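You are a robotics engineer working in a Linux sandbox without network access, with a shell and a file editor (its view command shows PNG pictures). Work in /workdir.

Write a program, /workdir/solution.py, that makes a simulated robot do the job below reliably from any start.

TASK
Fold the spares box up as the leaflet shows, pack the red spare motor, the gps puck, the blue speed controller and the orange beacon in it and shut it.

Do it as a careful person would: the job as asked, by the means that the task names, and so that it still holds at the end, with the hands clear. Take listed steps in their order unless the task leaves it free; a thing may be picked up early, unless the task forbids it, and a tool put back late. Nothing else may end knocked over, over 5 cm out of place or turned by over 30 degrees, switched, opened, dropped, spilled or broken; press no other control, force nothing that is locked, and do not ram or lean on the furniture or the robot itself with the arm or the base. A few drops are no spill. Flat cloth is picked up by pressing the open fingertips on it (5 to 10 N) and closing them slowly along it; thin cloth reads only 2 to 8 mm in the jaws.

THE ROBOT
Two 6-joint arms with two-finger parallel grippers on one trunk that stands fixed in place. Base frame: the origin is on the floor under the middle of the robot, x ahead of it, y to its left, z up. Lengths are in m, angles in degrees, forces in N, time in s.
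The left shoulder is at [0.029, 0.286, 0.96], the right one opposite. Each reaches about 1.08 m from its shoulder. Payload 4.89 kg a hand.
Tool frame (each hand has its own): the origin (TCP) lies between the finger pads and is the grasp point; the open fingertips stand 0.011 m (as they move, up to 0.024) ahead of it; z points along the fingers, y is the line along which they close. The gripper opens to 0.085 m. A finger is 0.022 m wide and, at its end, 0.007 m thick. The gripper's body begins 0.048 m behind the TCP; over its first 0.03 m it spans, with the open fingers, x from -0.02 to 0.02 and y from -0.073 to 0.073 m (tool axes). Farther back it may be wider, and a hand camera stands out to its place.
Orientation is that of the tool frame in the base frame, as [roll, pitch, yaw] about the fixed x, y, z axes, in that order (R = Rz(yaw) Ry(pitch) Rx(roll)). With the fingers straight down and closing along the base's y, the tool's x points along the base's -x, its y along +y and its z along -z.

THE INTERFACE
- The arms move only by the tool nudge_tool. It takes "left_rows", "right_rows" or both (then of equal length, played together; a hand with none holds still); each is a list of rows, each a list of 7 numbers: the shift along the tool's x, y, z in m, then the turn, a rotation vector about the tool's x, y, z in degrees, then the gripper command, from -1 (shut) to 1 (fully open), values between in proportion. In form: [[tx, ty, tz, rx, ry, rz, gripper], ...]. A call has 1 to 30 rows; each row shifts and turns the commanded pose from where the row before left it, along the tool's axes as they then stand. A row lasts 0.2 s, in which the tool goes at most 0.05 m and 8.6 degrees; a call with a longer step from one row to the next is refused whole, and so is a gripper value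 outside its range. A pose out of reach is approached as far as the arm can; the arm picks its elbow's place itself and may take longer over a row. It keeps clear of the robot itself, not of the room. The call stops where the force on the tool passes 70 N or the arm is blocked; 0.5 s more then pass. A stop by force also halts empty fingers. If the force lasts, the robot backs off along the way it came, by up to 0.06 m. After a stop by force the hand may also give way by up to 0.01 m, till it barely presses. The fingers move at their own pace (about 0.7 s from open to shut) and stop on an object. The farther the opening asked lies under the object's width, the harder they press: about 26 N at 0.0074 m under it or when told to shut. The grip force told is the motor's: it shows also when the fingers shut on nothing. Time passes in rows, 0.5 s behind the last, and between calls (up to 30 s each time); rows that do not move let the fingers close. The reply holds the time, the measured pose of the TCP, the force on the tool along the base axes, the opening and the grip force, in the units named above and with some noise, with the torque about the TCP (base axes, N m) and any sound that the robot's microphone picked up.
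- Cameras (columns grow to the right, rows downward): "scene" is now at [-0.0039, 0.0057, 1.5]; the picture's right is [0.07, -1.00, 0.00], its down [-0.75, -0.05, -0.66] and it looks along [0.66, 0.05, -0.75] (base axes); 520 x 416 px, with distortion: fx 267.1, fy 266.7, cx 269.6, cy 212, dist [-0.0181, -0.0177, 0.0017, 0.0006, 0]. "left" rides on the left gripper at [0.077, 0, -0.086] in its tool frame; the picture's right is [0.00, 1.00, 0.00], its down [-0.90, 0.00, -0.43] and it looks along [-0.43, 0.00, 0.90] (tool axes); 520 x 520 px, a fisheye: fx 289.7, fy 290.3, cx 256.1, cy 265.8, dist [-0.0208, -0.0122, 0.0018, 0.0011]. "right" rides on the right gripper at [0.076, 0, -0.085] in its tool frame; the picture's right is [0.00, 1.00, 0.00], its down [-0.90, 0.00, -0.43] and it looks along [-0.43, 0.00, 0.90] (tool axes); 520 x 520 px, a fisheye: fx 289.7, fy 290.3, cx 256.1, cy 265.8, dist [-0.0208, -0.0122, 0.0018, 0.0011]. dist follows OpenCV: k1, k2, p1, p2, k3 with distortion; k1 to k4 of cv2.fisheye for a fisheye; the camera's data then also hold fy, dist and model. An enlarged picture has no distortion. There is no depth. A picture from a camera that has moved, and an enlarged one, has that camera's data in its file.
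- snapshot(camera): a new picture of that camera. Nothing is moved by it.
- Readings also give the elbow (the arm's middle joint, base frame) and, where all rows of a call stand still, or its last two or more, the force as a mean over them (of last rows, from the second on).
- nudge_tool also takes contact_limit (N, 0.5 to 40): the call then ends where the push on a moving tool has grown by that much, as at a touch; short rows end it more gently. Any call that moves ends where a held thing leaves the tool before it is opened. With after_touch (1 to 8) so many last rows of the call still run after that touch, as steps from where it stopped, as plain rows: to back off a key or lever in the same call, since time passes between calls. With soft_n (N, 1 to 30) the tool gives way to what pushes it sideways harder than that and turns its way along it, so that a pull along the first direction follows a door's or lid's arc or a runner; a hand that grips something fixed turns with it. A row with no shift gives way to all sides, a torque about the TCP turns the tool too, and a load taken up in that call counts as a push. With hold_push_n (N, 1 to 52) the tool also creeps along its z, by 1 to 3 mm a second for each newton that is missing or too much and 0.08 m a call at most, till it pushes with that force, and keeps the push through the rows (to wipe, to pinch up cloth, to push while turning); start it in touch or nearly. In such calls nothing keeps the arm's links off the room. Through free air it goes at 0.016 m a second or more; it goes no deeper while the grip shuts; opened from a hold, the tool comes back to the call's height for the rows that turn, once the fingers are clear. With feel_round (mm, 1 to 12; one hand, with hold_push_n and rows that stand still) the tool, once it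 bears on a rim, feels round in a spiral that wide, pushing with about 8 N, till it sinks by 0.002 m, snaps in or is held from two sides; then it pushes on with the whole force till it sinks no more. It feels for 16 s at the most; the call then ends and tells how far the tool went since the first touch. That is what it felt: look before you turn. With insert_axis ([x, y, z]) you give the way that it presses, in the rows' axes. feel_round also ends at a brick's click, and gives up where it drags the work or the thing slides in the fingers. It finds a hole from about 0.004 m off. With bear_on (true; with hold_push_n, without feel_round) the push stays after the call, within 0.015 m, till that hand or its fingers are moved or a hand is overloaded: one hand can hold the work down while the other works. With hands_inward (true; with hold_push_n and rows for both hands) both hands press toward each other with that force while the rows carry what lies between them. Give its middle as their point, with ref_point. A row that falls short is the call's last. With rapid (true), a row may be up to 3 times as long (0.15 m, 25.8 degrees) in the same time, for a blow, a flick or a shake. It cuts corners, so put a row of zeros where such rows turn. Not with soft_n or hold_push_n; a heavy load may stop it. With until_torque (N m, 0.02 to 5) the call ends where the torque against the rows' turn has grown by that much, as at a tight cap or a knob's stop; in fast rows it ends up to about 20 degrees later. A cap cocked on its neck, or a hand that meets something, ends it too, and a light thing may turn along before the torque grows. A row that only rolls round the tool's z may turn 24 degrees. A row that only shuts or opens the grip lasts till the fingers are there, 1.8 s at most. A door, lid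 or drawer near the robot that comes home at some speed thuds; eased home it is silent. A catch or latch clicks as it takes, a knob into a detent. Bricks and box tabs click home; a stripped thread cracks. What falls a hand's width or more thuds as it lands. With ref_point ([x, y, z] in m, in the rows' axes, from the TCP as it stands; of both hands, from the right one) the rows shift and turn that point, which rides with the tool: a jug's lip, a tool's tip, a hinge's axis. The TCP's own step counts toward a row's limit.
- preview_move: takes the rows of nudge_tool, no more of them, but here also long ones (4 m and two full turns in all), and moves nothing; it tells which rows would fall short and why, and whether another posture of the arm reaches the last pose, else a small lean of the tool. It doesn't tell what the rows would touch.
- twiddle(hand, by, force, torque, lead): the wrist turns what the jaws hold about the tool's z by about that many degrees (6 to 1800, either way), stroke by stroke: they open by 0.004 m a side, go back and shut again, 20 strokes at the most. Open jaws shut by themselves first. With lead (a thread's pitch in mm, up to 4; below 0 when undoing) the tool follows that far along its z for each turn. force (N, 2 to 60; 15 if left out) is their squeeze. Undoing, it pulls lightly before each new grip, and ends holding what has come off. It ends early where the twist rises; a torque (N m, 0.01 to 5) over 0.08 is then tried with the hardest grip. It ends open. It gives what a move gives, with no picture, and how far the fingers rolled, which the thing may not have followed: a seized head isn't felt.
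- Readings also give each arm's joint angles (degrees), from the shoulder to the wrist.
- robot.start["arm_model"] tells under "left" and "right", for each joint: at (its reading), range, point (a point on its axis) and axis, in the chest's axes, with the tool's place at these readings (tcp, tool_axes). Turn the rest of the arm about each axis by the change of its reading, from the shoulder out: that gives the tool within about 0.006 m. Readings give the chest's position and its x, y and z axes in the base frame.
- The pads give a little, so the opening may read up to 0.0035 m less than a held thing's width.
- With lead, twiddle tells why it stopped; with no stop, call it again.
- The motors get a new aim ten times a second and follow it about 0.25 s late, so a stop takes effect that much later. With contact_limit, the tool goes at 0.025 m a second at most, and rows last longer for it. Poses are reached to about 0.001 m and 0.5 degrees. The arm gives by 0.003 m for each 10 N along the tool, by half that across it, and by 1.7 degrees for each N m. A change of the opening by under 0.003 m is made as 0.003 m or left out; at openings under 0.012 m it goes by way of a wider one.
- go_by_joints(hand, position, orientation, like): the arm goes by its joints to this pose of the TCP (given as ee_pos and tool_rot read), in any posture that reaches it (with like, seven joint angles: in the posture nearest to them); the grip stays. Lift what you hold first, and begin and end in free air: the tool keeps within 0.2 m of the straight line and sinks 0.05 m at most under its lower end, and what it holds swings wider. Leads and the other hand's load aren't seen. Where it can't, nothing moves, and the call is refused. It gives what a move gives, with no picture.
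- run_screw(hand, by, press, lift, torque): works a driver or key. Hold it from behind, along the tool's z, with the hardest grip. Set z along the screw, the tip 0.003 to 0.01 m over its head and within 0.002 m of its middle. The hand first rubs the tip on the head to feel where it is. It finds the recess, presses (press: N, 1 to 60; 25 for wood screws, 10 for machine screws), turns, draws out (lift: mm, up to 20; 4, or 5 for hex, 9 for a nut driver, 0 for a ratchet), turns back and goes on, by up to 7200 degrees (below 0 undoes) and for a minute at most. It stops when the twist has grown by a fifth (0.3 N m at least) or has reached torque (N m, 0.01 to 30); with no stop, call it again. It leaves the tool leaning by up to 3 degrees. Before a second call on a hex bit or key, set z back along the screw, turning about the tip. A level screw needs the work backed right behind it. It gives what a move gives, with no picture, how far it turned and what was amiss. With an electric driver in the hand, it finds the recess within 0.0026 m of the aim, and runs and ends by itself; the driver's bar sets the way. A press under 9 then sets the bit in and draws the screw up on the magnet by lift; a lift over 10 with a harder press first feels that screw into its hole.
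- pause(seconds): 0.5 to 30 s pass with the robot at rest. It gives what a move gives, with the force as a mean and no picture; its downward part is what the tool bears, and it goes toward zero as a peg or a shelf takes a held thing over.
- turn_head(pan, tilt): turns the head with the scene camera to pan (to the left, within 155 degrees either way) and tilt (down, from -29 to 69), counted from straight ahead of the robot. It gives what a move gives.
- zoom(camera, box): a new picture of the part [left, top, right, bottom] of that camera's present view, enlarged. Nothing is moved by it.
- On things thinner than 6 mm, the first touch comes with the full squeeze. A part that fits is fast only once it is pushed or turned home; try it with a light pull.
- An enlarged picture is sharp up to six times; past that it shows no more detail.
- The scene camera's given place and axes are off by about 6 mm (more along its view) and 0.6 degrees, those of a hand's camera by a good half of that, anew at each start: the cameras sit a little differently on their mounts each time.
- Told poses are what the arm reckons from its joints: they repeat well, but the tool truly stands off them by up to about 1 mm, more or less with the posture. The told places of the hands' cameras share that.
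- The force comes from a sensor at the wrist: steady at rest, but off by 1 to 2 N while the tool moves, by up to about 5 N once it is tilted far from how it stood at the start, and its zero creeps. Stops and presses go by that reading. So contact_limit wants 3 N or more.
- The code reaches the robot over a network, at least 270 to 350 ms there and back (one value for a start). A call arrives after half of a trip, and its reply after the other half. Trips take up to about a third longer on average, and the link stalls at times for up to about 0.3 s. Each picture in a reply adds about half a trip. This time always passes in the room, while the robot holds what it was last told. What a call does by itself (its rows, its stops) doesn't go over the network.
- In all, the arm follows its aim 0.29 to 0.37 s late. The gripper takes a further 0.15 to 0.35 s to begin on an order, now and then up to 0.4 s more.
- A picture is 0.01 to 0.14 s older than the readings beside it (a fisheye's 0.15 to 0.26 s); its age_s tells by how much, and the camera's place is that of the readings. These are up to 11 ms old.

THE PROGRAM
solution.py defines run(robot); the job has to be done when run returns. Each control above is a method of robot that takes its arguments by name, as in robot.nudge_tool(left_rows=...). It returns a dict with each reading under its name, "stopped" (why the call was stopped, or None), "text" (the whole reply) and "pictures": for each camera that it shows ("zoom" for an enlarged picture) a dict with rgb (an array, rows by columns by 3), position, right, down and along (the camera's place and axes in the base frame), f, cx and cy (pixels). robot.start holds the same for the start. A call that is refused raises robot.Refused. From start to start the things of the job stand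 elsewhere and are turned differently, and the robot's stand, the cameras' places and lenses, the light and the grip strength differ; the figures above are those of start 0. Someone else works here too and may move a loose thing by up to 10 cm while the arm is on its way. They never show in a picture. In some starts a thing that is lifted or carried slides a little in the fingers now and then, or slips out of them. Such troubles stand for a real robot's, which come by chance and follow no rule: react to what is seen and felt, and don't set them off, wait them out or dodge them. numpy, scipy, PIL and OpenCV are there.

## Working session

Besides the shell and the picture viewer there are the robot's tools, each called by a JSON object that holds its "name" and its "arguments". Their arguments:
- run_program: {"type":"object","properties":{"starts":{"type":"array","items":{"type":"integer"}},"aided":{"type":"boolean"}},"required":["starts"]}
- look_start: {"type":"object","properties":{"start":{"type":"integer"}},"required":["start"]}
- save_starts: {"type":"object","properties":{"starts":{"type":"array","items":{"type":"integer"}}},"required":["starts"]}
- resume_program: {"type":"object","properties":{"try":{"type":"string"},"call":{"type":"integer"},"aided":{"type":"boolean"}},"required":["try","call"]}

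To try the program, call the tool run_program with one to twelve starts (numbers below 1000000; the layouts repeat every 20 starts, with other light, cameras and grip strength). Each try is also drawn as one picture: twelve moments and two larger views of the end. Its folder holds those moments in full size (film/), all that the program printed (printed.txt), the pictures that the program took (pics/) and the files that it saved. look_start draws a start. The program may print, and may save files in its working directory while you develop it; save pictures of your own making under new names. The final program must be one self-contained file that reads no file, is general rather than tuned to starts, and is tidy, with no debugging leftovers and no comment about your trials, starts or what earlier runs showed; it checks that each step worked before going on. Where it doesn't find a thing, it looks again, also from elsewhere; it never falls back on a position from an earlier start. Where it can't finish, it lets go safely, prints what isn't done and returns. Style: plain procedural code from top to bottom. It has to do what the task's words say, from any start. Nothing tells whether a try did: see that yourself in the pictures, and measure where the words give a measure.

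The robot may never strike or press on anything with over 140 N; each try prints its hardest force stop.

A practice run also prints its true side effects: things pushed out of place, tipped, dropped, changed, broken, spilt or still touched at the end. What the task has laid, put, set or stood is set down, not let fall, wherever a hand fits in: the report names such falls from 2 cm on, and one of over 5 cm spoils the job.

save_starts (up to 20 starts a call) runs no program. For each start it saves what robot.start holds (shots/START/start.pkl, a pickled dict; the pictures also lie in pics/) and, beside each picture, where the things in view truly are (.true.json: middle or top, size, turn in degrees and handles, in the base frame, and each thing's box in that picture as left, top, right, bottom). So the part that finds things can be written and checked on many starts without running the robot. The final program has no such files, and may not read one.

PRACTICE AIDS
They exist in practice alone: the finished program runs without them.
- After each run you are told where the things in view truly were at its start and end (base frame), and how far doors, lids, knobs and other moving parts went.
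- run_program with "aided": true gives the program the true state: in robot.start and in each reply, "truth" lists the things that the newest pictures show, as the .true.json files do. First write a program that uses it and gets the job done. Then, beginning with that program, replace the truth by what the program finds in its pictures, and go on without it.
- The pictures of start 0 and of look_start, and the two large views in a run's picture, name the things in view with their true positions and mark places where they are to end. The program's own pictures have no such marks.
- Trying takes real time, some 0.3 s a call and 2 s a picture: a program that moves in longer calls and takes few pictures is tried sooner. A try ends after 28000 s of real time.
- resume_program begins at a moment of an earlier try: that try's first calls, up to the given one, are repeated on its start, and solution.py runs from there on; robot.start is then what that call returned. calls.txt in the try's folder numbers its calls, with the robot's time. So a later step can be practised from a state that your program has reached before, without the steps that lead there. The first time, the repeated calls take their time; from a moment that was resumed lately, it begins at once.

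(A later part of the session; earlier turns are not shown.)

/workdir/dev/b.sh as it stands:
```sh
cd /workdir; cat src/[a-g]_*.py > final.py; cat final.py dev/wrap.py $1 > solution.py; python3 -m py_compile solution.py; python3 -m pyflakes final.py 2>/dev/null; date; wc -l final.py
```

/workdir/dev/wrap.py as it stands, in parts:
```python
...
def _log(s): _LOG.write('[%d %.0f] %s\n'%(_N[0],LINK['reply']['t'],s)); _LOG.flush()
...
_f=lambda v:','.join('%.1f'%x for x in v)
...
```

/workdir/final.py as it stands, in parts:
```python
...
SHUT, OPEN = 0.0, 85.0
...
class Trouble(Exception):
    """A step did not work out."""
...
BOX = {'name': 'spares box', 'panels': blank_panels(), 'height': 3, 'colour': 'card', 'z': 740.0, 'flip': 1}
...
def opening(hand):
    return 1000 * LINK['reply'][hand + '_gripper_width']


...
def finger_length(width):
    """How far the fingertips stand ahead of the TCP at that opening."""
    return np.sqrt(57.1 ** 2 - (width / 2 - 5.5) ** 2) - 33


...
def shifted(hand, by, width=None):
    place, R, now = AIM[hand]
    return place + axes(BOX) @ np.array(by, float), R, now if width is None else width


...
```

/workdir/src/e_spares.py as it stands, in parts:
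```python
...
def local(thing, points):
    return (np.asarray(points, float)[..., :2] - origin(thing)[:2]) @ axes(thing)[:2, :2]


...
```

```bash
cd /workdir; cat > dev/x_drop.py <<'E'
_RNG=np.random.default_rng(); _DROPPED=set(); _DROP={}
_pack=pack
def pack(spare):
    _DROP['spare']=spare if spare['name'] not in _DROPPED else None
    try: _pack(spare)
    finally: _DROP['spare']=None
_move2=move
def move(ways,*a,**k):
    s=_DROP.get('spare')
    if s is not None and _sys._getframe(1).f_code.co_name=='carry':
        _DROPPED.add(s['name']); _DROP['spare']=None
        (h,way),=ways.items()
        P=np.array([local(BOX,p[0]) for p in way]); Z=np.array([p[0][2]-BOX['z']-finger_length(opening(h)) for p in way])
        w=(Z>40)*(1+2*((np.abs(P[:,0])<115)&(np.abs(P[:,1])<100))); i=int(_RNG.choice(len(way),p=w/w.sum())) if w.sum() else 1
        _move2({h:way[:i+1]},*a,**k); wd=opening(h)
        _log('DROP %s at %s z %.0f'%(s['colour'],_f(P[i]),Z[i]))
        _move2({h:shifted(h,(0,0,0),wd+8)},still=4); _move2({h:shifted(h,(0,0,0),SHUT)},still=2)
        raise Trouble('test drop of '+s['colour'])
    return _move2(ways,*a,**k)
E
sh dev/b.sh dev/x_drop.py; cat dev/s.py
```

```text
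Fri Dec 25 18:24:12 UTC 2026
1408 final.py
#!/usr/bin/env python3
"""short digest of a run's log: surveyed angles (estimate/truth), prints, troubles, large forces"""
import sys,re
for d in sys.argv[1:]:
    d=d if '/' in d else '/workdir/runs/'+d
    out=[]
    for l in open(d+'/log.txt'):
        n=l.split()[0][1:]
        if 'SURVEY' in l:
            names=eval(re.search(r'SURVEY (\[.*?\])',l).group(1)); s=''
            for x in names:
                x={'floor':'tilt'}.get(x,x.replace(' ear','E')); m=re.search(' '+re.escape(x)+r' (\S+)',l[l.index(' q'):]); s+=' %s %s'%(x,m.group(1) if m else '0')
            m=re.search(r'max (\S+)',l); out.append('%s:%s %s%s'%(n,s,re.search(r' (q\S+)',l).group(1),' e'+m.group(1) if m else ''))
        elif 'PRINT' in l: out.append(n+': '+l[l.index('PRINT')+6:].strip()[:110])
        elif 'heard' in l: out.append(n+': '+l[l.index('heard'):].split(' in ')[0])
        elif 'Error' in l: out.append(l.strip())
        elif 'CALIB' in l: out.append(n+': CAL '+l[l.index('at'):].strip())
    print('==',d.split('/')[-1],' | '.join(out))
```

{"name": "run_program", "arguments": {"starts": [200,219,115,206,205,213,218,207], "aided": true}}

```text
start 200: the program ran to its end; ended at 909 s after 422 calls; force stops 0; side effects: spare controller was dropped, not set down; blue speed controller was let fall 8 cm into its place; orange beacon was let fall 2 cm into its place; picture: runs/050_start200/film.png
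truly, at the start (base frame, m): spares box middle [0.698, -0.055, 0.741], turned 5.0 degrees; red spare motor middle [0.729, -0.283, 0.751], turned 52.0 degrees; spares box inside top [0.698, -0.053, 0.743], turned 5.0 degrees; gps puck middle [0.532, -0.303, 0.749], turned 104.0 degrees; blue speed controller middle [0.825, 0.25, 0.748], turned 11.0 degrees; orange beacon middle [0.528, 0.295, 0.749], turned 56.0 degrees; spares box lid flap middle [0.675, 0.233, 0.741], turned to 0.0 degrees (shut 90.0, open 0.0); spares box left lid wing middle [0.577, 0.137, 0.741], turned to 0.0 degrees (shut 90.0, open 0.0); spares box lid middle [0.683, 0.142, 0.741], turned to 0.0 degrees (shut 90.0, open 0.0); spares box right lid wing middle [0.788, 0.154, 0.741], turned to 0.0 degrees (shut 90.0, open 0.0); spares box left back ear middle [0.575, 0.037, 0.741], turned to 0.0 degrees (shut 90.0, open 0.0); spares box back wall middle [0.69, 0.046, 0.741], turned to -0.0 degrees (shut 90.0, open 0.0); spares box left front ear middle [0.591, -0.166, 0.741], turned to -0.0 degrees (shut 90.0, open 0.0); spares box right back ear middle [0.806, 0.055, 0.741], turned to 0.0 degrees (shut 90.0, open 0.0); spares box inner wall middle [0.711, -0.211, 0.741], turned to 0.0 degrees (shut 90.0, open 0.0); spares box wall top middle [0.709, -0.183, 0.741], turned to -0.0 degrees (shut 90.0, open 0.0)
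truly, at the end (base frame, m): spares box middle [0.575, -0.062, 0.741], turned 1.0 degrees; spares box wall top middle [0.576, -0.136, 0.791], turned to 86.0 degrees (shut 90.0, open 0.0); spares box front wall middle [0.576, -0.139, 0.766], turned to 89.4 degrees (shut 90.0, open 0.0); spares box inner wall middle [0.576, -0.132, 0.767], turned to 93.1 degrees (shut 90.0, open 0.0); spares box lid flap middle [0.576, -0.128, 0.769], turned to 86.5 degrees (shut 90.0, open 0.0); orange push-on propeller middle [0.607, 0.675, 0.761], turned 0.0 degrees; spares box left side middle [0.483, -0.063, 0.766], turned to 89.4 degrees (shut 90.0, open 0.0); spares box left lid wing middle [0.491, -0.059, 0.771], turned to 100.2 degrees (shut 90.0, open 0.0); green push-on propeller middle [0.657, 0.675, 0.761], turned 0.0 degrees; spares box lid middle [0.575, -0.055, 0.79], turned to 93.2 degrees (shut 90.0, open 0.0)
truly, parts that move: spares box lid flap turns from 90 (shut) to 0 (open) degrees: 0 at the start, 0 to 96.9 on the way, 86.5 at the end; spares box left lid wing turns from 90 (shut) to 0 (open) degrees: 0 at the start, 0 to 169.7 on the way, 100.2 at the end; spares box lid turns from 90 (shut) to 0 (open) degrees: 0 at the start, -0.1 to 93.2 on the way, 93.2 at the end; spares box right lid wing turns from 90 (shut) to 0 (open) degrees: 0 at the start, 0 to 167.9 on the way, 99.2 at the end; spares box left back ear turns from 90 (shut) to 0 (open) degrees: 0 at the start, -27.9 to 150 on the way, 89.5 at the end; spares box back wall turns from 90 (shut) to 0 (open) degrees: -0 at the start, -0.6 to 90.5 on the way, 87.5 at the end; spares box left front ear turns from 90 (shut) to 0 (open) degrees: -0 at the start, -27.9 to 149.2 on the way, 89.6 at the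 end; spares box right back ear turns from 90 (shut) to 0 (open) degrees: 0 at the start, -23.3 to 149.6 on the way, 89.5 at the end
[303] While packing: test drop of red.
[333] While packing: test drop of white.
[363] While packing: test drop of blue.
[376] While packing: the blue speed controller had to be drawn clear.
[391] While packing: test drop of orange.
[396] While packing: the orange beacon is not where it was seen.
end t 908.7

start 219: the program ran to its end; ended at 1110 s after 507 calls; force stops 1, the hardest at 81 N; side effects: none; picture: runs/050_start219/film.png
truly, at the start (base frame, m): spares box middle [0.555, 0.05, 0.741], turned 159.0 degrees; red spare motor middle [0.76, -0.301, 0.751], turned 37.0 degrees; spares box inside top [0.554, 0.048, 0.743], turned 159.0 degrees; gps puck middle [0.498, -0.317, 0.749], turned 129.0 degrees; blue speed controller middle [0.767, 0.253, 0.748], turned -25.0 degrees; orange beacon middle [0.664, 0.276, 0.749], turned 19.0 degrees; spares box right front ear middle [0.484, 0.187, 0.741], turned to -0.0 degrees (shut 90.0, open 0.0); spares box wall top middle [0.602, 0.17, 0.741], turned to -0.0 degrees (shut 90.0, open 0.0); spares box inner wall middle [0.612, 0.195, 0.741], turned to -0.0 degrees (shut 90.0, open 0.0); spares box front wall middle [0.592, 0.144, 0.741], turned to -0.0 degrees (shut 90.0, open 0.0); spares box left lid wing middle [0.58, -0.176, 0.741], turned to 0.0 degrees (shut 90.0, open 0.0); spares box right side middle [0.447, 0.092, 0.741], turned to 0.0 degrees (shut 90.0, open 0.0); spares box left back ear middle [0.626, -0.087, 0.741], turned to 0.0 degrees (shut 90.0, open 0.0); spares box lid flap middle [0.45, -0.219, 0.741], turned to 0.0 degrees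 (shut 90.0, open 0.0); spares box left front ear middle [0.7, 0.103, 0.741], turned to -0.0 degrees (shut 90.0, open 0.0); spares box lid middle [0.483, -0.134, 0.741], turned to -0.0 degrees (shut 90.0, open 0.0)
truly, at the end (base frame, m): spares box middle [0.573, 0.057, 0.741], turned 179.0 degrees; spares box wall top middle [0.574, 0.13, 0.79], turned to 92.0 degrees (shut 90.0, open 0.0); spares box front wall middle [0.574, 0.134, 0.766], turned to 89.4 degrees (shut 90.0, open 0.0); spares box inner wall middle [0.574, 0.127, 0.766], turned to 87.1 degrees (shut 90.0, open 0.0); spares box lid flap middle [0.574, 0.122, 0.769], turned to 86.7 degrees (shut 90.0, open 0.0); orange push-on propeller middle [0.607, 0.675, 0.761], turned 0.0 degrees; spares box right side middle [0.481, 0.059, 0.766], turned to 89.4 degrees (shut 90.0, open 0.0); spares box right lid wing middle [0.489, 0.054, 0.772], turned to 99.5 degrees (shut 90.0, open 0.0); green push-on propeller middle [0.657, 0.675, 0.761], turned 0.0 degrees; spares box lid middle [0.573, 0.05, 0.79], turned to 92.9 degrees (shut 90.0, open 0.0)
truly, parts that move: spares box right front ear turns from 90 (shut) to 0 (open) degrees: -0 at the start, -28 to 149.2 on the way, 89.6 at the end; spares box wall top turns from 90 (shut) to 0 (open) degrees: -0 at the start, -0 to 98.9 on the way, 92 at the end; spares box inner wall turns from 90 (shut) to 0 (open) degrees: -0 at the start, -0 to 110 on the way, 87.1 at the end; spares box front wall turns from 90 (shut) to 0 (open) degrees: -0 at the start, -0.2 to 90.8 on the way, 89.4 at the end; spares box left lid wing turns from 90 (shut) to 0 (open) degrees: 0 at the start, 0 to 167.2 on the way, 98.7 at the end; spares box right side turns from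 90 (shut) to 0 (open) degrees: 0 at the start, 0 to 146.8 on the way, 89.4 at the end; spares box left back ear turns from 90 (shut) to 0 (open) degrees: 0 at the start, -22.2 to 150.6 on the way, 89.4 at the end; spares box lid flap turns from 90 (shut) to 0 (open) degrees: 0 at the start, 0 to 96.5 on the way, 86.7 at the end
[279] While packing: test drop of red.
[309] While packing: test drop of white.
[328] While packing: the gps puck had to be drawn clear.
[347] While packing: the gps puck had to be drawn clear.
[383] While packing: test drop of blue.
[396] While packing: the blue speed controller had to be drawn clear.
[426] While packing: test drop of orange.
[437] While packing: the orange beacon had to be drawn clear.
[445] While packing: stopped in row 2 (left hand): the force on the tool passed its limit at 81 N (the readings are from after the stop).
[458] While packing: the orange beacon had to be drawn clear.
[480] While trying to shut the lid: the box is not to be seen.
[484] It did not work to shut the lid.
end t 1109.6

start 115: the program ran to its end; ended at 1020 s after 481 calls; force stops 0; side effects: none; picture: runs/050_start115/film.png
truly, at the start (base frame, m): spares box middle [0.502, -0.007, 0.741], turned 151.0 degrees; red spare motor middle [0.713, -0.203, 0.751], turned 39.0 degrees; spares box inside top [0.501, -0.009, 0.743], turned 151.0 degrees; gps puck middle [0.638, -0.186, 0.749], turned -41.0 degrees; blue speed controller middle [0.683, 0.219, 0.748], turned -36.0 degrees; orange beacon middle [0.708, 0.129, 0.749], turned 16.0 degrees; spares box inner wall middle [0.577, 0.13, 0.741], turned to 0.0 degrees (shut 90.0, open 0.0); spares box left lid wing middle [0.499, -0.234, 0.741], turned to 0.0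 degrees (shut 90.0, open 0.0); spares box left back ear middle [0.555, -0.151, 0.741], turned to 0.0 degrees (shut 90.0, open 0.0); spares box wall top middle [0.564, 0.106, 0.741], turned to -0.0 degrees (shut 90.0, open 0.0); spares box right front ear middle [0.449, 0.138, 0.741], turned to -0.0 degrees (shut 90.0, open 0.0); spares box front wall middle [0.55, 0.081, 0.741], turned to -0.0 degrees (shut 90.0, open 0.0); box leaflet middle [0.877, -0.115, 0.873], turned -88.0 degrees; spares box left side middle [0.604, -0.063, 0.741], turned to 0.0 degrees (shut 90.0, open 0.0); spares box lid middle [0.407, -0.181, 0.741], turned to 0.0 degrees (shut 90.0, open 0.0); spares box left front ear middle [0.653, 0.027, 0.741], turned to -0.0 degrees (shut 90.0, open 0.0)
truly, at the end (base frame, m): spares box middle [0.506, 0.04, 0.741], turned 179.0 degrees; spares box inside top [0.506, 0.039, 0.743], turned 179.0 degrees; orange push-on propeller middle [0.507, 0.575, 0.761], turned 0.0 degrees; green push-on propeller middle [0.557, 0.575, 0.761], turned 0.0 degrees; green push-on propeller middle [0.607, 0.575, 0.761], turned 0.0 degrees; spares box wall top middle [0.507, 0.114, 0.791], turned to 88.2 degrees (shut 90.0, open 0.0); orange push-on propeller middle [0.657, 0.575, 0.761], turned 0.0 degrees; propeller board middle [0.647, 0.575, 0.754], turned -90.0 degrees; spares box front wall middle [0.507, 0.117, 0.766], turned to 89.4 degrees (shut 90.0, open 0.0); gold thumb nut middle [0.712, 0.515, 0.759], turned 90.0 degrees; spares box inner wall middle [0.507, 0.11, 0.767], turned to 91.0 degrees (shut 90.0, open 0.0); spares box lid flap middle [0.507, 0.106, 0.769], turned to 86.6 degrees (shut 90.0, open 0.0); gps mast middle [0.777, 0.517, 0.79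], turned 90.0 degrees; gold thumb nut middle [0.712, 0.573, 0.759], turned 90.0 degrees; spares box lid middle [0.506, 0.033, 0.79], turned to 93.1 degrees (shut 90.0, open 0.0); spares box right side middle [0.414, 0.041, 0.766], turned to 89.5 degrees (shut 90.0, open 0.0)
truly, parts that move: spares box inner wall turns from 90 (shut) to 0 (open) degrees: 0 at the start, 0 to 108.3 on the way, 91 at the end; spares box left lid wing turns from 90 (shut) to 0 (open) degrees: 0 at the start, 0 to 170.1 on the way, 100.7 at the end; spares box left back ear turns from 90 (shut) to 0 (open) degrees: 0 at the start, -26.9 to 149.6 on the way, 89.4 at the end; spares box wall top turns from 90 (shut) to 0 (open) degrees: -0 at the start, -0 to 99 on the way, 88.2 at the end; spares box right front ear turns from 90 (shut) to 0 (open) degrees: -0 at the start, -27.4 to 149.9 on the way, 89.6 at the end; spares box front wall turns from 90 (shut) to 0 (open) degrees: -0 at the start, -0.2 to 90.7 on the way, 89.4 at the end; spares box left side turns from 90 (shut) to 0 (open) degrees: 0 at the start, 0 to 145.9 on the way, 89.5 at the end; spares box lid turns from 90 (shut) to 0 (open) degrees: 0 at the start, -0.1 to 93.1 on the way, 93.1 at the end
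[305] While packing: test drop of red.
[341] While packing: test drop of white.
[360] While packing: the gps puck had to be drawn clear.
[373] While packing: the gps puck is not where it was seen.
[409] While packing: test drop of blue.
[439] While packing: test drop of orange.
end t 1019.5

start 206: the program ran to its end; ended at 1149 s after 550 calls; force stops 0; side effects: none; picture: runs/050_start206/film.png
truly, at the start (base frame, m): spares box middle [0.461, -0.039, 0.741], turned 149.0 degrees; red spare motor middle [0.598, -0.256, 0.751], turned -74.0 degrees; spares box inside top [0.461, -0.041, 0.743], turned 149.0 degrees; gps puck middle [0.732, -0.276, 0.749], turned 4.0 degrees; blue speed controller middle [0.605, 0.256, 0.748], turned 28.0 degrees; orange beacon middle [0.663, 0.155, 0.749], turned 29.0 degrees; spares box left back ear middle [0.508, -0.186, 0.741], turned to 0.0 degrees (shut 90.0, open 0.0); spares box left lid wing middle [0.447, -0.265, 0.741], turned to 0.0 degrees (shut 90.0, open 0.0); spares box left side middle [0.561, -0.1, 0.741], turned to 0.0 degrees (shut 90.0, open 0.0); spares box lid middle [0.359, -0.207, 0.741], turned to -0.0 degrees (shut 90.0, open 0.0); spares box back wall middle [0.409, -0.126, 0.741], turned to -0.0 degrees (shut 90.0, open 0.0); spares box lid flap middle [0.311, -0.285, 0.741], turned to 0.0 degrees (shut 90.0, open 0.0); spares box inner wall middle [0.543, 0.095, 0.741], turned to -0.0 degrees (shut 90.0, open 0.0); gps mast middle [0.777, 0.517, 0.79], turned 90.0 degrees; spares box wall top middle [0.529, 0.071, 0.741], turned to -0.0 degrees (shut 90.0, open 0.0); spares box left front ear middle [0.614, -0.012, 0.741], turned to -0.0 degrees (shut 90.0, open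 0.0)
truly, at the end (base frame, m): spares box middle [0.505, 0.034, 0.741], turned -180.0 degrees; orange push-on propeller middle [0.507, 0.575, 0.761], turned 0.0 degrees; green push-on propeller middle [0.557, 0.575, 0.761], turned 0.0 degrees; green push-on propeller middle [0.607, 0.575, 0.761], turned 0.0 degrees; orange push-on propeller middle [0.657, 0.575, 0.761], turned 0.0 degrees; spares box wall top middle [0.505, 0.108, 0.791], turned to 85.5 degrees (shut 90.0, open 0.0); propeller board middle [0.647, 0.575, 0.754], turned -90.0 degrees; gold thumb nut middle [0.712, 0.515, 0.759], turned 90.0 degrees; spares box front wall middle [0.505, 0.111, 0.766], turned to 89.4 degrees (shut 90.0, open 0.0); spares box inner wall middle [0.505, 0.104, 0.767], turned to 93.6 degrees (shut 90.0, open 0.0); spares box lid flap middle [0.505, 0.099, 0.769], turned to 86.8 degrees (shut 90.0, open 0.0); gps mast middle [0.777, 0.517, 0.79], turned 90.0 degrees; gold thumb nut middle [0.712, 0.573, 0.759], turned 90.0 degrees; spares box back wall middle [0.506, -0.044, 0.766], turned to 87.5 degrees (shut 90.0, open 0.0); spares box lid middle [0.505, 0.027, 0.79], turned to 92.9 degrees (shut 90.0, open 0.0); spares box right lid wing middle [0.422, 0.03, 0.772], turned to 99.6 degrees (shut 90.0, open 0.0)
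truly, parts that move: spares box left back ear turns from 90 (shut) to 0 (open) degrees: 0 at the start, -27.9 to 148.9 on the way, 89.4 at the end; spares box left lid wing turns from 90 (shut) to 0 (open) degrees: 0 at the start, 0 to 168.6 on the way, 99.6 at the end; spares box left side turns from 90 (shut) to 0 (open) degrees: 0 at the start, 0 to 146.6 on the way, 89 at the end; spares box lid turns from 90 (shut) to 0 (open) degrees: -0 at the start, -0.1 to 92.9 on the way, 92.9 at the end; spares box back wall turns from 90 (shut) to 0 (open) degrees: -0 at the start, -0.6 to 90.5 on the way, 87.5 at the end; spares box lid flap turns from 90 (shut) to 0 (open) degrees: 0 at the start, 0 to 98.7 on the way, 86.8 at the end; spares box inner wall turns from 90 (shut) to 0 (open) degrees: -0 at the start, -0 to 109.4 on the way, 93.6 at the end; spares box wall top turns from 90 (shut) to 0 (open) degrees: -0 at the start, -0 to 98.6 on the way, 85.5 at the end
[264] It did not work to tuck the inner wall in.
[401] While packing: test drop of red.
[437] While packing: test drop of white.
[467] While packing: test drop of blue.
[495] While packing: the grip missed the orange beacon.
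[507] While packing: stopped in row 6 (left hand): the held thing left the tool.
end t 1148.5

start 205: the program ran to its end; ended at 875 s after 398 calls; force stops 0; side effects: spare puck was dropped, not set down; gps puck was let fall 8 cm into its place; picture: runs/050_start205/film.png
truly, at the start (base frame, m): spares box middle [0.529, 0.059, 0.741], turned -175.0 degrees; red spare motor middle [0.683, -0.253, 0.751], turned 150.0 degrees; spares box inside top [0.529, 0.057, 0.743], turned -175.0 degrees; gps puck middle [0.581, -0.299, 0.749], turned 162.0 degrees; blue speed controller middle [0.661, 0.3, 0.748], turned 162.0 degrees; orange beacon middle [0.711, 0.162, 0.749], turned 106.0 degrees; spares box lid flap middle [0.556, -0.229, 0.741], turned to 0.0 degrees (shut 90.0, open 0.0); spares box lid middle [0.548, -0.138, 0.741], turned to 0.0 degrees (shut 90.0, open 0.0); spares box left lid wing middle [0.653, -0.131, 0.741], turned to 0.0 degrees (shut 90.0, open 0.0); spares box inner wall middle [0.514, 0.215, 0.741], turned to -0.0 degrees (shut 90.0, open 0.0); spares box left front ear middle [0.635, 0.172, 0.741], turned to -0.0 degrees (shut 90.0, open 0.0); spares box wall top middle [0.516, 0.187, 0.741], turned to -0.0 degrees (shut 90.0, open 0.0); spares box back wall middle [0.538, -0.042, 0.741], turned to -0.0 degrees (shut 90.0, open 0.0); spares box right lid wing middle [0.443, -0.151, 0.741], turned to 0.0 degrees (shut 90.0, open 0.0); spares box left back ear middle [0.654, -0.03, 0.741], turned to 0.0 degrees (shut 90.0, open 0.0); spares box front wall middle [0.519, 0.16, 0.741], turned to -0.0 degrees (shut 90.0, open 0.0)
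truly, at the end (base frame, m): spares box middle [0.509, 0.068, 0.741], turned 180.0 degrees; spares box wall top middle [0.509, 0.141, 0.791], turned to 87.9 degrees (shut 90.0, open 0.0); spares box front wall middle [0.509, 0.145, 0.766], turned to 89.4 degrees (shut 90.0, open 0.0); spares box inner wall middle [0.509, 0.137, 0.767], turned to 91.3 degrees (shut 90.0, open 0.0); spares box lid flap middle [0.509, 0.133, 0.768], turned to 86.4 degrees (shut 90.0, open 0.0); orange push-on propeller middle [0.507, 0.675, 0.761], turned 0.0 degrees; green push-on propeller middle [0.557, 0.675, 0.761], turned 0.0 degrees; green push-on propeller middle [0.607, 0.675, 0.761], turned 0.0 degrees; spares box lid middle [0.509, 0.061, 0.789], turned to 93.3 degrees (shut 90.0, open 0.0); spares box right side middle [0.417, 0.068, 0.766], turned to 89.5 degrees (shut 90.0, open 0.0); spares box right lid wing middle [0.425, 0.064, 0.771], turned to 100.3 degrees (shut 90.0, open 0.0); orange push-on propeller middle [0.657, 0.675, 0.761], turned 0.0 degrees; propeller board middle [0.647, 0.675, 0.754], turned -90.0 degrees; gps mast middle [0.777, 0.617, 0.79], turned 90.0 degrees; spares box left side middle [0.601, 0.068, 0.766], turned to 89.4 degrees (shut 90.0, open 0.0)
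truly, parts that move: spares box lid flap turns from 90 (shut) to 0 (open) degrees: 0 at the start, 0 to 96.9 on the way, 86.4 at the end; spares box lid turns from 90 (shut) to 0 (open) degrees: 0 at the start, -0.1 to 93.3 on the way, 93.3 at the end; spares box left lid wing turns from 90 (shut) to 0 (open) degrees: 0 at the start, 0 to 167.9 on the way, 99.2 at the end; spares box inner wall turns from 90 (shut) to 0 (open) degrees: -0 at the start, -0 to 109 on the way, 91.3 at the end; spares box left front ear turns from 90 (shut) to 0 (open) degrees: -0 at the start, -25.8 to 148.4 on the way, 89.6 at the end; spares box wall top turns from 90 (shut) to 0 (open) degrees: -0 at the start, -0 to 99 on the way, 87.9 at the end; spares box back wall turns from 90 (shut) to 0 (open) degrees: -0 at the start, -0.7 to 90.5 on the way, 87.5 at the end; spares box right lid wing turns from 90 (shut) to 0 (open) degrees: 0 at the start, 0 to 170.3 on the way, 100.3 at the end
[269] While packing: test drop of red.
[299] While packing: test drop of white.
[312] While packing: the gps puck had to be drawn clear.
[326] While packing: test drop of blue.
[356] While packing: test drop of orange.
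end t 874.7

start 213: the program ran to its end; ended at 1069 s after 508 calls; force stops 0; side effects: spare controller was dropped, not set down; blue speed controller was let fall 7 cm into its place; picture: runs/050_start213/film.png
truly, at the start (base frame, m): spares box middle [0.471, -0.061, 0.741], turned 152.0 degrees; red spare motor middle [0.615, -0.274, 0.751], turned 179.0 degrees; spares box inside top [0.47, -0.062, 0.743], turned 152.0 degrees; gps puck middle [0.662, -0.348, 0.749], turned -4.0 degrees; blue speed controller middle [0.458, 0.191, 0.748], turned -98.0 degrees; orange beacon middle [0.543, 0.186, 0.749], turned 132.0 degrees; spares box inner wall middle [0.544, 0.078, 0.741], turned to -0.0 degrees (shut 90.0, open 0.0); spares box wall top middle [0.531, 0.053, 0.741], turned to -0.0 degrees (shut 90.0, open 0.0); spares box front wall middle [0.518, 0.029, 0.741], turned to -0.0 degrees (shut 90.0, open 0.0); spares box right front ear middle [0.416, 0.084, 0.741], turned to -0.0 degrees (shut 90.0, open 0.0); spares box left front ear middle [0.621, -0.024, 0.741], turned to -0.0 degrees (shut 90.0, open 0.0); spares box left back ear middle [0.527, -0.204, 0.741], turned to 0.0 degrees (shut 90.0, open 0.0); spares box left lid wing middle [0.471, -0.287, 0.741], turned to 0.0 degrees (shut 90.0, open 0.0); spares box right side middle [0.368, -0.007, 0.741], turned to 0.0 degrees (shut 90.0, open 0.0); spares box back wall middle [0.424, -0.151, 0.741], turned to -0.0 degrees (shut 90.0, open 0.0); spares box lid middle [0.379, -0.236, 0.741], turned to -0.0 degrees (shut 90.0, open 0.0)
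truly, at the end (base frame, m): spares box middle [0.508, 0.037, 0.741], turned 180.0 degrees; spares box inside top [0.508, 0.036, 0.743], turned 180.0 degrees; orange push-on propeller middle [0.507, 0.575, 0.761], turned 0.0 degrees; green push-on propeller middle [0.557, 0.575, 0.761], turned 0.0 degrees; green push-on propeller middle [0.607, 0.575, 0.761], turned 0.0 degrees; spares box wall top middle [0.508, 0.111, 0.791], turned to 88.2 degrees (shut 90.0, open 0.0); orange push-on propeller middle [0.657, 0.575, 0.761], turned 0.0 degrees; propeller board middle [0.647, 0.575, 0.754], turned -90.0 degrees; gold thumb nut middle [0.712, 0.515, 0.759], turned 90.0 degrees; spares box front wall middle [0.508, 0.114, 0.766], turned to 89.4 degrees (shut 90.0, open 0.0); spares box inner wall middle [0.508, 0.107, 0.767], turned to 91.0 degrees (shut 90.0, open 0.0); spares box lid flap middle [0.508, 0.103, 0.769], turned to 86.5 degrees (shut 90.0, open 0.0); gps mast middle [0.777, 0.517, 0.79], turned 90.0 degrees; spares box lid middle [0.508, 0.03, 0.79], turned to 93.2 degrees (shut 90.0, open 0.0); spares box right side middle [0.416, 0.038, 0.766], turned to 89.6 degrees (shut 90.0, open 0.0); spares box right lid wing middle [0.424, 0.033, 0.771], turned to 100.1 degrees (shut 90.0, open 0.0)
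truly, parts that move: spares box inner wall turns from 90 (shut) to 0 (open) degrees: -0 at the start, -0 to 109.3 on the way, 91 at the end; spares box wall top turns from 90 (shut) to 0 (open) degrees: -0 at the start, -0 to 98.9 on the way, 88.2 at the end; spares box front wall turns from 90 (shut) to 0 (open) degrees: -0 at the start, -0.2 to 90.8 on the way, 89.4 at the end; spares box right front ear turns from 90 (shut) to 0 (open) degrees: -0 at the start, -26.3 to 151 on the way, 89.6 at the end; spares box left front ear turns from 90 (shut) to 0 (open) degrees: -0 at the start, -27.9 to 148.4 on the way, 89.6 at the end; spares box left back ear turns from 90 (shut) to 0 (open) degrees: 0 at the start, -27.9 to 149.6 on the way, 89.4 at the end; spares box left lid wing turns from 90 (shut) to 0 (open) degrees: 0 at the start, 0 to 170.4 on the way, 100.7 at the end; spares box right side turns from 90 (shut) to 0 (open) degrees: 0 at the start, 0 to 145.6 on the way, 89.6 at the end
[341] While packing: test drop of red.
[371] While packing: test drop of white.
[390] While packing: the gps puck had to be drawn clear.
[426] While packing: test drop of blue.
[439] While packing: the blue speed controller had to be drawn clear.
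[453] While packing: test drop of orange.
[466] While packing: the orange beacon had to be drawn clear.
end t 1069.2

start 218: the program ran to its end; ended at 1030 s after 489 calls; force stops 0; side effects: none; picture: runs/050_start218/film.png
truly, at the start (base frame, m): spares box middle [0.47, -0.013, 0.741], turned 156.0 degrees; red spare motor middle [0.388, -0.366, 0.751], turned -54.0 degrees; spares box inside top [0.469, -0.014, 0.743], turned 156.0 degrees; gps puck middle [0.576, -0.315, 0.749], turned 17.0 degrees; blue speed controller middle [0.61, 0.181, 0.748], turned 76.0 degrees; orange beacon middle [0.388, 0.194, 0.749], turned -146.0 degrees; box leaflet middle [0.832, -0.084, 0.873], turned -77.0 degrees; spares box inner wall middle [0.533, 0.131, 0.741], turned to -0.0 degrees (shut 90.0, open 0.0); spares box wall top middle [0.522, 0.106, 0.741], turned to -0.0 degrees (shut 90.0, open 0.0); spares box left lid wing middle [0.485, -0.239, 0.741], turned to 0.0 degrees (shut 90.0, open 0.0); spares box left front ear middle [0.617, 0.034, 0.741], turned to -0.0 degrees (shut 90.0, open 0.0); spares box left back ear middle [0.535, -0.152, 0.741], turned to 0.0 degrees (shut 90.0, open 0.0); spares box front wall middle [0.511, 0.08, 0.741], turned to -0.0 degrees (shut 90.0, open 0.0); spares box left side middle [0.576, -0.06, 0.741], turned to 0.0 degrees (shut 90.0, open 0.0); spares box right front ear middle [0.405, 0.128, 0.741], turned to -0.0 degrees (shut 90.0, open 0.0); spares box lid middle [0.39, -0.193, 0.741], turned to -0.0 degrees (shut 90.0, open 0.0)
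truly, at the end (base frame, m): spares box middle [0.509, 0.038, 0.741], turned 179.0 degrees; orange push-on propeller middle [0.507, 0.575, 0.761], turned 0.0 degrees; green push-on propeller middle [0.557, 0.575, 0.761], turned 0.0 degrees; green push-on propeller middle [0.607, 0.575, 0.761], turned 0.0 degrees; spares box wall top middle [0.51, 0.112, 0.791], turned to 86.9 degrees (shut 90.0, open 0.0); orange push-on propeller middle [0.657, 0.575, 0.761], turned 0.0 degrees; propeller board middle [0.647, 0.575, 0.754], turned -90.0 degrees; spares box right front ear middle [0.447, 0.112, 0.766], turned to 89.6 degrees (shut 90.0, open 0.0); gold thumb nut middle [0.712, 0.515, 0.759], turned 90.0 degrees; spares box front wall middle [0.51, 0.115, 0.766], turned to 89.4 degrees (shut 90.0, open 0.0); spares box inner wall middle [0.51, 0.108, 0.767], turned to 92.2 degrees (shut 90.0, open 0.0); spares box lid flap middle [0.51, 0.104, 0.769], turned to 86.8 degrees (shut 90.0, open 0.0); gps mast middle [0.777, 0.517, 0.79], turned 90.0 degrees; gold thumb nut middle [0.712, 0.573, 0.759], turned 90.0 degrees; spares box lid middle [0.509, 0.031, 0.79], turned to 92.9 degrees (shut 90.0, open 0.0); spares box right side middle [0.417, 0.039, 0.766], turned to 89.3 degrees (shut 90.0, open 0.0)
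truly, parts that move: spares box inner wall turns from 90 (shut) to 0 (open) degrees: -0 at the start, -0 to 108.8 on the way, 92.2 at the end; spares box wall top turns from 90 (shut) to 0 (open) degrees: -0 at the start, -0 to 98.8 on the way, 86.9 at the end; spares box left lid wing turns from 90 (shut) to 0 (open) degrees: 0 at the start, 0 to 168.5 on the way, 99.7 at the end; spares box left front ear turns from 90 (shut) to 0 (open) degrees: -0 at the start, -27 to 146.7 on the way, 89.6 at the end; spares box left back ear turns from 90 (shut) to 0 (open) degrees: 0 at the start, -27 to 148.3 on the way, 89.4 at the end; spares box front wall turns from 90 (shut) to 0 (open) degrees: -0 at the start, -0.2 to 90.7 on the way, 89.4 at the end; spares box left side turns from 90 (shut) to 0 (open) degrees: 0 at the start, 0 to 145.9 on the way, 89 at the end; spares box right front ear turns from 90 (shut) to 0 (open) degrees: -0 at the start, -23.6 to 150.3 on the way, 89.6 at the end
[333] While packing: test drop of red.
[364] While packing: test drop of white.
[383] While packing: the gps puck had to be drawn clear.
[414] While packing: test drop of blue.
[427] While packing: the blue speed controller had to be drawn clear.
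[441] While packing: test drop of orange.
[461] While trying to shut the lid: the box has been moved.
[466] It did not work to shut the lid.
end t 1029.5

start 207: the program ran to its end; ended at 865 s after 407 calls; force stops 0; side effects: spare motor was dropped, not set down; spare controller was dropped, not set down; red spare motor was let fall 8 cm into its place; blue speed controller was let fall 7 cm into its place; picture: runs/050_start207/film.png
truly, at the start (base frame, m): spares box middle [0.55, 0.036, 0.741], turned 167.0 degrees; red spare motor middle [0.389, -0.318, 0.751], turned -168.0 degrees; spares box inside top [0.549, 0.034, 0.743], turned 167.0 degrees; gps puck middle [0.617, -0.285, 0.749], turned -74.0 degrees; blue speed controller middle [0.422, 0.277, 0.748], turned 177.0 degrees; orange beacon middle [0.578, 0.277, 0.749], turned 126.0 degrees; spares box inner wall middle [0.585, 0.188, 0.741], turned to -0.0 degrees (shut 90.0, open 0.0); spares box wall top middle [0.578, 0.162, 0.741], turned to -0.0 degrees (shut 90.0, open 0.0); spares box front wall middle [0.572, 0.134, 0.741], turned to -0.0 degrees (shut 90.0, open 0.0); spares box right front ear middle [0.459, 0.161, 0.741], turned to -0.0 degrees (shut 90.0, open 0.0); spares box left front ear middle [0.686, 0.11, 0.741], turned to -0.0 degrees (shut 90.0, open 0.0); spares box left lid wing middle [0.608, -0.183, 0.741], turned to 0.0 degrees (shut 90.0, open 0.0); spares box right side middle [0.436, 0.061, 0.741], turned to 0.0 degrees (shut 90.0, open 0.0); light switch rocker middle [0.986, -0.35, 1.193], turned to 7.0 degrees (shut -7.0, open 7.0); spares box left side middle [0.663, 0.01, 0.741], turned to 0.0 degrees (shut 90.0, open 0.0);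 spares box lid flap middle [0.486, -0.246, 0.741], turned to 0.0 degrees (shut 90.0, open 0.0)
truly, at the end (base frame, m): spares box middle [0.512, 0.056, 0.741], turned 180.0 degrees; spares box inside top [0.512, 0.054, 0.743], turned 180.0 degrees; spares box wall top middle [0.512, 0.13, 0.791], turned to 88.0 degrees (shut 90.0, open 0.0); spares box front wall middle [0.512, 0.133, 0.766], turned to 89.4 degrees (shut 90.0, open 0.0); spares box inner wall middle [0.512, 0.126, 0.767], turned to 91.2 degrees (shut 90.0, open 0.0); spares box lid flap middle [0.512, 0.121, 0.769], turned to 86.6 degrees (shut 90.0, open 0.0); orange push-on propeller middle [0.507, 0.675, 0.761], turned 0.0 degrees; green push-on propeller middle [0.557, 0.675, 0.761], turned 0.0 degrees; green push-on propeller middle [0.607, 0.675, 0.761], turned 0.0 degrees; spares box lid middle [0.511, 0.049, 0.79], turned to 93.1 degrees (shut 90.0, open 0.0); spares box right side middle [0.42, 0.056, 0.766], turned to 89.5 degrees (shut 90.0, open 0.0); spares box right lid wing middle [0.427, 0.052, 0.771], turned to 99.1 degrees (shut 90.0, open 0.0); orange push-on propeller middle [0.657, 0.675, 0.761], turned 0.0 degrees; propeller board middle [0.647, 0.675, 0.754], turned -90.0 degrees; gps mast middle [0.777, 0.617, 0.79], turned 90.0 degrees; spares box left side middle [0.603, 0.056, 0.766], turned to 89.6 degrees (shut 90.0, open 0.0)
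truly, parts that move: spares box inner wall turns from 90 (shut) to 0 (open) degrees: -0 at the start, -0 to 108.9 on the way, 91.2 at the end; spares box wall top turns from 90 (shut) to 0 (open) degrees: -0 at the start, -0 to 98.2 on the way, 88 at the end; spares box front wall turns from 90 (shut) to 0 (open) degrees: -0 at the start, -0.2 to 90.3 on the way, 89.4 at the end; spares box right front ear turns from 90 (shut) to 0 (open) degrees: -0 at the start, -26.8 to 150.5 on the way, 89.6 at the end; spares box left front ear turns from 90 (shut) to 0 (open) degrees: -0 at the start, -27.9 to 149.1 on the way, 89.6 at the end; spares box left lid wing turns from 90 (shut) to 0 (open) degrees: 0 at the start, 0 to 169 on the way, 99.8 at the end; spares box right side turns from 90 (shut) to 0 (open) degrees: 0 at the start, 0 to 145.8 on the way, 89.5 at the end; light switch rocker turns from -7 (shut) to 7 (open) degrees: 7 at the start, 7 to 7 on the way, 7 at the end
[283] While packing: test drop of red.
[296] While packing: the red spare motor had to be drawn clear.
[310] While packing: test drop of white.
[340] While packing: test drop of blue.
[353] While packing: the blue speed controller had to be drawn clear.
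[367] While packing: test drop of orange.
end t 865.0
```

```bash
cd /workdir; awk '{n=substr($1,2)+0} n>=199 && n<=300' runs/050_start206/log.txt | grep -v "travel\|locate" | sed 's/<insist:[0-9]*//' | cut -c1-170 | head -90
```

```text
[199 412] move:1508<hold_down:568 |r -0.7,104.8,5.8 e -0.7,0.5,0.0 F 0.1,0.3,0.7 w85 True
[200 414] move:1508<hold_down:572 |r -0.9,104.9,4.9 e -0.9,1.8,9.1 F 5.5,4.1,22.3 w86
[201 416] move:1508<hold_down:573 |r -1.0,104.8,4.7 e -1.0,1.7,8.9 F 6.8,4.6,29.3 w86
[202 419] move:1508<tuck_inner_wall:1120 |l 0.5,-95.2,43.2 e 0.5,-0.7,0.6 F -2.5,1.1,1.7 w36 |r F 7.0,4.2,30.4
[203 422] move:1508<tuck_inner_wall:1121 |l 0.7,-62.6,50.7 e 0.8,-0.7,1.1 F -1.6,-0.7,0.6 w36 |r F 6.5,4.0,30.5
[204 423] move:1508<tuck_inner_wall:1123 |l 0.8,-61.4,42.2 e 0.9,-0.6,1.0 F -1.5,0.2,2.3 w36 |r F 6.2,4.1,30.5
[205 425] move:1508<tuck_inner_wall:1123 |l 0.7,-60.6,32.0 e 0.7,-0.3,1.2 F -1.0,-0.1,3.2 w36 |r F 6.2,4.1,30.2
[206 427] move:1508<tuck_inner_wall:1123 |l 0.7,-60.4,23.2 e 0.8,-0.2,1.7 F -0.6,0.9,4.5 w36 |r F 4.3,4.5,30.0
[207 429] move:1508<tuck_inner_wall:1123 |l 0.4,-60.3,15.9 e 0.5,-0.0,2.4 F -1.3,-0.6,5.0 w37 |r F 4.0,4.3,30.1
[208 431] move:1508<tuck_inner_wall:1123 |l 1.0,-60.0,7.3 e 1.1,0.2,1.3 F -0.6,0.3,3.5 w38 |r F 4.0,4.1,29.9
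[209 432] move:1508<tuck_inner_wall:1126 |l 0.8,-62.6,5.5 e 0.9,0.1,-0.5 F 1.4,1.9,0.4 w33 |r F 3.8,4.2,30.0
[210 434] move:1508<tuck_inner_wall:1126 |l 0.5,-65.4,5.1 e 0.7,-0.2,-0.9 F 1.6,2.1,0.2 w27 |r F 3.7,4.0,29.9
[212 437] move:1508<move:497 |l 0.7,-66.0,6.3 e 0.7,1.6,0.3 F 1.3,6.0,0.1 w26 |r F 3.4,3.7,29.8
[212 437] move:1508<tuck_inner_wall:1126 |l 0.7,-66.0,6.3 e 0.7,1.6,0.3 F 1.3,6.0,0.1 w26 |r F 3.4,3.7,29.8
[213 440] move:1508<tuck_inner_wall:1126 |l 0.3,-68.0,6.3 e 0.3,2.0,0.3 F 1.1,6.7,0.4 w23 |r F 2.8,2.1,29.6
[214 442] move:1508<tuck_inner_wall:1127 |l -0.0,-72.7,6.5 e 0.1,0.3,-0.0 F -1.5,4.1,0.3 w14 |r F 3.5,1.1,29.5
[215 445] move:1508<tuck_inner_wall:1129 |l 0.4,-72.9,9.0 e 0.5,0.3,0.3 F -0.8,0.3,0.5 w44 |r F 3.6,1.3,29.5
[216 447] move:1508<tuck_inner_wall:1130 |l 0.4,-73.3,84.1 e 0.5,-0.1,0.4 F 0.0,-0.2,-0.3 w44 |r F 3.3,1.2,29.0
[220 451] SURVEY ['front'] q0.95 at 506,32,179.8 z739.9 front 90/89 top 88/71 inner 91/102 side+ 90/90 frontE+ 90/90 backE+ 88/88 side- 90/90 frontE- 90/90 backE- 88/? ER
[223 457] move:1508<approach:684 |l -0.4,-72.8,61.7 e -0.4,0.1,-0.3 F -0.3,-0.3,0.2 w0
[224 459] move:1508<touch_down:578 |l -0.7,-72.5,53.9 e -0.6,0.4,0.0 F -0.5,-0.0,1.0 w0 True
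[225 461] move:1508<press_tabs:1145 |l -0.7,-72.4,53.5 e -0.6,0.5,8.6 F 3.8,-2.4,20.4 w0
[228 465] move:1508<approach:684 |l 49.5,-73.0,61.4 e -0.5,-0.1,-0.6 F 0.0,-0.3,0.0 w0
[229 467] move:1508<touch_down:578 |l 49.7,-73.2,53.9 e -0.2,-0.3,0.0 F -0.3,-0.1,0.9 w0 True
[230 469] move:1508<press_tabs:1145 |l 49.5,-72.4,53.2 e -0.4,0.5,8.3 F 4.4,-3.0,20.7 w0
[233 473] move:1508<approach:684 |l -50.4,-72.3,62.8 e -0.3,0.6,0.8 F -0.4,-0.4,0.2 w0
[234 475] move:1508<touch_down:578 |l -50.1,-72.5,53.9 e 0.0,0.4,0.0 F -0.5,-0.7,0.9 w0 True
[235 477] move:1508<press_tabs:1145 |l -50.2,-72.3,53.2 e -0.1,0.6,8.3 F 4.6,-2.9,19.1 w0
[239 480] SURVEY ['front'] q0.96 at 506,31,179.7 z739.9 front 90/89 top 88/74 inner 91/98 side+ 90/90 frontE+ 90/90 backE+ 88/88 side- 90/90 frontE- 90/90 backE- 88/86 ER
[242 488] move:1508<approach:684 |l 0.3,-74.7,102.9 e 0.3,0.4,-0.7 F -0.7,0.6,0.6 w36 |r -0.3,105.7,13.6 e -0.2,1.3,-1.2 F -0.2,-0.0,0.2 w85
[243 490] move:1508<hold_down:568 |r -0.9,105.3,5.7 e -0.8,0.9,0.0 F -0.1,0.1,0.5 w85 True
[244 492] move:1508<hold_down:572 |r -0.6,105.4,4.8 e -0.5,2.3,9.1 F 2.3,4.0,21.7 w86
[245 494] move:1508<hold_down:573 |r -0.7,105.3,4.6 e -0.6,2.2,8.9 F 3.7,4.4,28.9 w86
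[246 497] move:1508<tuck_inner_wall:1120 |l 0.5,-71.0,51.2 e 0.6,-0.8,5.5 F 2.0,-5.0,14.4 w38 |r F 3.4,4.2,29.3
[247 500] move:1508<tuck_inner_wall:1121 |l -0.0,-66.0,56.4 e 0.2,-3.7,7.0 F 2.2,-11.4,19.2 w39 |r F 3.0,4.5,28.7
[248 501] move:1508<tuck_inner_wall:1123 |l 0.3,-65.2,52.2 e 0.4,-3.8,11.1 F 5.5,-12.6,29.7 w40 |r F 2.4,4.4,28.4
[249 504] move:1508<tuck_inner_wall:1123 |l 0.1,-66.8,45.9 e 0.2,-5.6,15.2 F 7.9,-21.0,39.0 w45 |r F 2.5,4.5,28.6
[250 506] move:1508<tuck_inner_wall:1123 |l 0.4,-60.0,23.4 e 0.5,0.1,1.9 F -0.5,-0.9,6.3 w46 |r F 3.1,4.5,29.4
[252 510] move:1508<move:497 |l 0.4,-60.3,13.3 e 0.5,-0.2,-0.2 F 1.0,-1.0,5.0 w57 |r F 3.2,4.9,29.5
[252 510] move:1508<tuck_inner_wall:1123 |l 0.4,-60.3,13.3 e 0.5,-0.2,-0.2 F 1.0,-1.0,5.0 w57 |r F 3.2,4.9,29.5
[253 511] move:1508<tuck_inner_wall:1123 |l 0.1,-59.8,5.5 e 0.2,0.3,-0.5 F -0.3,0.6,5.3 w67 |r F 3.2,4.7,29.4
[254 513] move:1508<tuck_inner_wall:1126 |l 0.2,-62.3,6.1 e 0.3,0.2,0.1 F -0.3,0.5,5.1 w68 |r F 3.0,4.5,29.4
[255 514] move:1508<tuck_inner_wall:1126 |l 0.2,-64.9,5.3 e 0.3,0.1,-0.7 F 0.2,0.2,4.8 w68 |r F 2.8,4.5,29.4
[256 516] move:1508<tuck_inner_wall:1126 |l 0.2,-67.0,5.2 e 0.3,0.5,-0.8 F 0.3,0.5,5.2 w67 |r F 2.8,4.4,29.4
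[257 518] move:1508<tuck_inner_wall:1126 |l 0.2,-69.8,6.1 e 0.2,0.2,0.1 F 0.2,0.2,5.0 w66 |r F 2.7,4.4,29.4
[258 520] move:1508<tuck_inner_wall:1127 |l 0.3,-72.8,5.7 e 0.4,0.3,-0.8 F -0.5,0.2,4.8 w64 |r F 2.7,4.3,29.4
[259 527] move:1508<tuck_inner_wall:1129 |l 0.2,-73.2,9.4 e 0.3,-0.1,0.7 F -0.4,-1.0,4.5 w63 |r F 2.7,4.4,29.4
[260 529] move:1508<tuck_inner_wall:1130 |l 0.1,-73.5,81.9 e 0.2,-0.2,-1.8 F -0.4,0.1,0.1 w44 |r F 2.2,4.5,29.0
[264 534] SURVEY ['front'] q0.88 at 507,32,179.5 z739.9 front 50/48 top 88/57 inner 91/58 side+ 90/87 frontE+ 90/88 backE+ 88/88 side- 90/87 frontE- 90/87 backE- 88/? ERR
[264 534] PRINT It did not work to tuck the inner wall in.
[268 542] SPARE red scene1 True at 623,-298 err 2.0,1.6,0.0 true [0.621, -0.3, 0.751] tilt 0
[268 542] SPARE white scene1 True at 733,-274 err 0.9,1.7,-0.0 true [0.732, -0.276, 0.749] tilt 0
[268 542] SPARE blue scene1 True at 603,256 err -2.2,0.2,-0.6 true [0.605, 0.256, 0.748] tilt 0
[268 542] SPARE orange scene1 True at 368,210 err 0.2,-2.1,-3.2 true [0.368, 0.212, 0.749] tilt 0
[268 542] GOAL 505 30 []
[272 549] move:1508<approach:684 |l -0.3,-134.5,86.2 e -0.2,-0.2,0.5 F -2.2,1.1,0.4 w36 |r 0.7,104.6,12.2 e 0.7,0.2,-2.6 F -0.2,0.2,0.2 w85
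[273 551] move:1508<hold_down:568 |r -1.0,105.0,5.6 e -1.0,0.6,0.0 F -0.1,0.4,0.6 w85 True
[274 553] move:1508<hold_down:572 |r -0.8,104.7,4.8 e -0.8,1.6,9.2 F 2.0,4.2,22.0 w86
[275 555] move:1508<hold_down:573 |r -1.0,104.7,4.7 e -1.0,1.6,9.1 F 3.4,4.9,29.0 w86
[276 558] move:1508<tuck_inner_wall:1120 |l 0.1,-97.3,42.2 e 0.3,-0.4,0.8 F -2.1,1.3,0.2 w36 |r F 3.8,4.7,30.5
[277 560] move:1508<tuck_inner_wall:1121 |l -0.6,-62.7,50.1 e -0.5,-0.7,0.6 F -2.5,-1.9,1.0 w36 |r F 3.4,4.3,29.6
[278 562] move:1508<tuck_inner_wall:1123 |l -0.8,-62.0,42.2 e -0.8,-1.0,1.0 F -1.1,-2.3,2.2 w36 |r F 3.3,4.3,29.8
[279 564] move:1508<tuck_inner_wall:1123 |l -0.7,-61.3,32.4 e -0.6,-0.8,1.6 F -1.1,-1.5,2.4 w36 |r F 3.4,4.5,29.9
[280 566] move:1508<tuck_inner_wall:1123 |l -0.4,-61.3,22.6 e -0.4,-1.0,1.1 F 0.4,-0.7,2.0 w36 |r F 3.0,4.6,29.9
[281 568] move:1508<tuck_inner_wall:1123 |l -0.5,-61.4,14.5 e -0.4,-1.2,1.0 F -0.8,-0.8,1.8 w36 |r F 3.0,4.6,30.2
[282 570] move:1508<tuck_inner_wall:1123 |l -0.4,-61.4,6.4 e -0.3,-1.2,0.4 F -0.5,-1.3,2.0 w37 |r F 3.1,4.3,30.3
[283 571] move:1508<tuck_inner_wall:1126 |l -0.5,-63.3,6.0 e -0.5,-0.6,0.0 F 1.4,-0.8,0.3 w32 |r F 2.9,4.3,29.8
[284 573] move:1508<tuck_inner_wall:1126 |l -0.5,-65.9,6.1 e -0.5,-0.7,0.1 F -1.2,1.5,0.3 w26 |r F 3.0,4.2,29.9
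[286 576] move:1508<move:497 |l -0.4,-67.9,5.8 e -0.4,-0.2,-0.2 F -2.6,-0.1,0.4 w22 |r F 2.9,4.1,29.9
[286 576] move:1508<tuck_inner_wall:1126 |l -0.4,-67.9,5.8 e -0.4,-0.2,-0.2 F -2.6,-0.1,0.4 w22 |r F 2.9,4.1,29.9
[287 578] move:1508<tuck_inner_wall:1126 |l 0.1,-70.0,5.6 e 0.1,0.1,-0.4 F -1.1,0.7,0.2 w18 |r F 2.8,4.1,29.9
[288 580] move:1508<tuck_inner_wall:1127 |l -0.0,-74.1,6.0 e 0.0,-0.7,-0.5 F -1.8,-0.4,0.2 w9 |r F 2.8,3.8,29.9
[289 582] move:1508<tuck_inner_wall:1129 |l 0.0,-73.2,8.4 e 0.1,0.0,-0.3 F -0.7,-0.5,-0.0 w44 |r F 2.7,3.7,29.8
[290 584] move:1508<tuck_inner_wall:1130 |l 0.3,-73.7,83.4 e 0.2,-0.6,-0.3 F -0.3,-0.3,-0.1 w44 |r F 2.9,3.5,29.8
[294 589] SURVEY ['front'] q0.98 at 507,32,179.6 z739.9 front 90/90 top 88/77 inner 91/102 side+ 90/89 frontE+ 90/90 backE+ 88/88 side- 90/89 frontE- 90/90 backE- 88/? ER
[297 595] move:1508<approach:684 |l -0.1,-72.5,61.9 e -0.1,0.4,-0.1 F -0.5,-0.2,0.7 w0
[298 597] heard: click, click in move:484<move:1443
[298 597] move:1508<touch_down:578 |l -0.2,-72.7,53.1 e -0.2,0.2,0.0 F -0.4,-0.2,1.8 w0 True
[299 599] move:1508<press_tabs:1145 |l -0.6,-71.8,52.0 e -0.5,1.0,7.9 F 3.8,-1.0,19.3 w0
```

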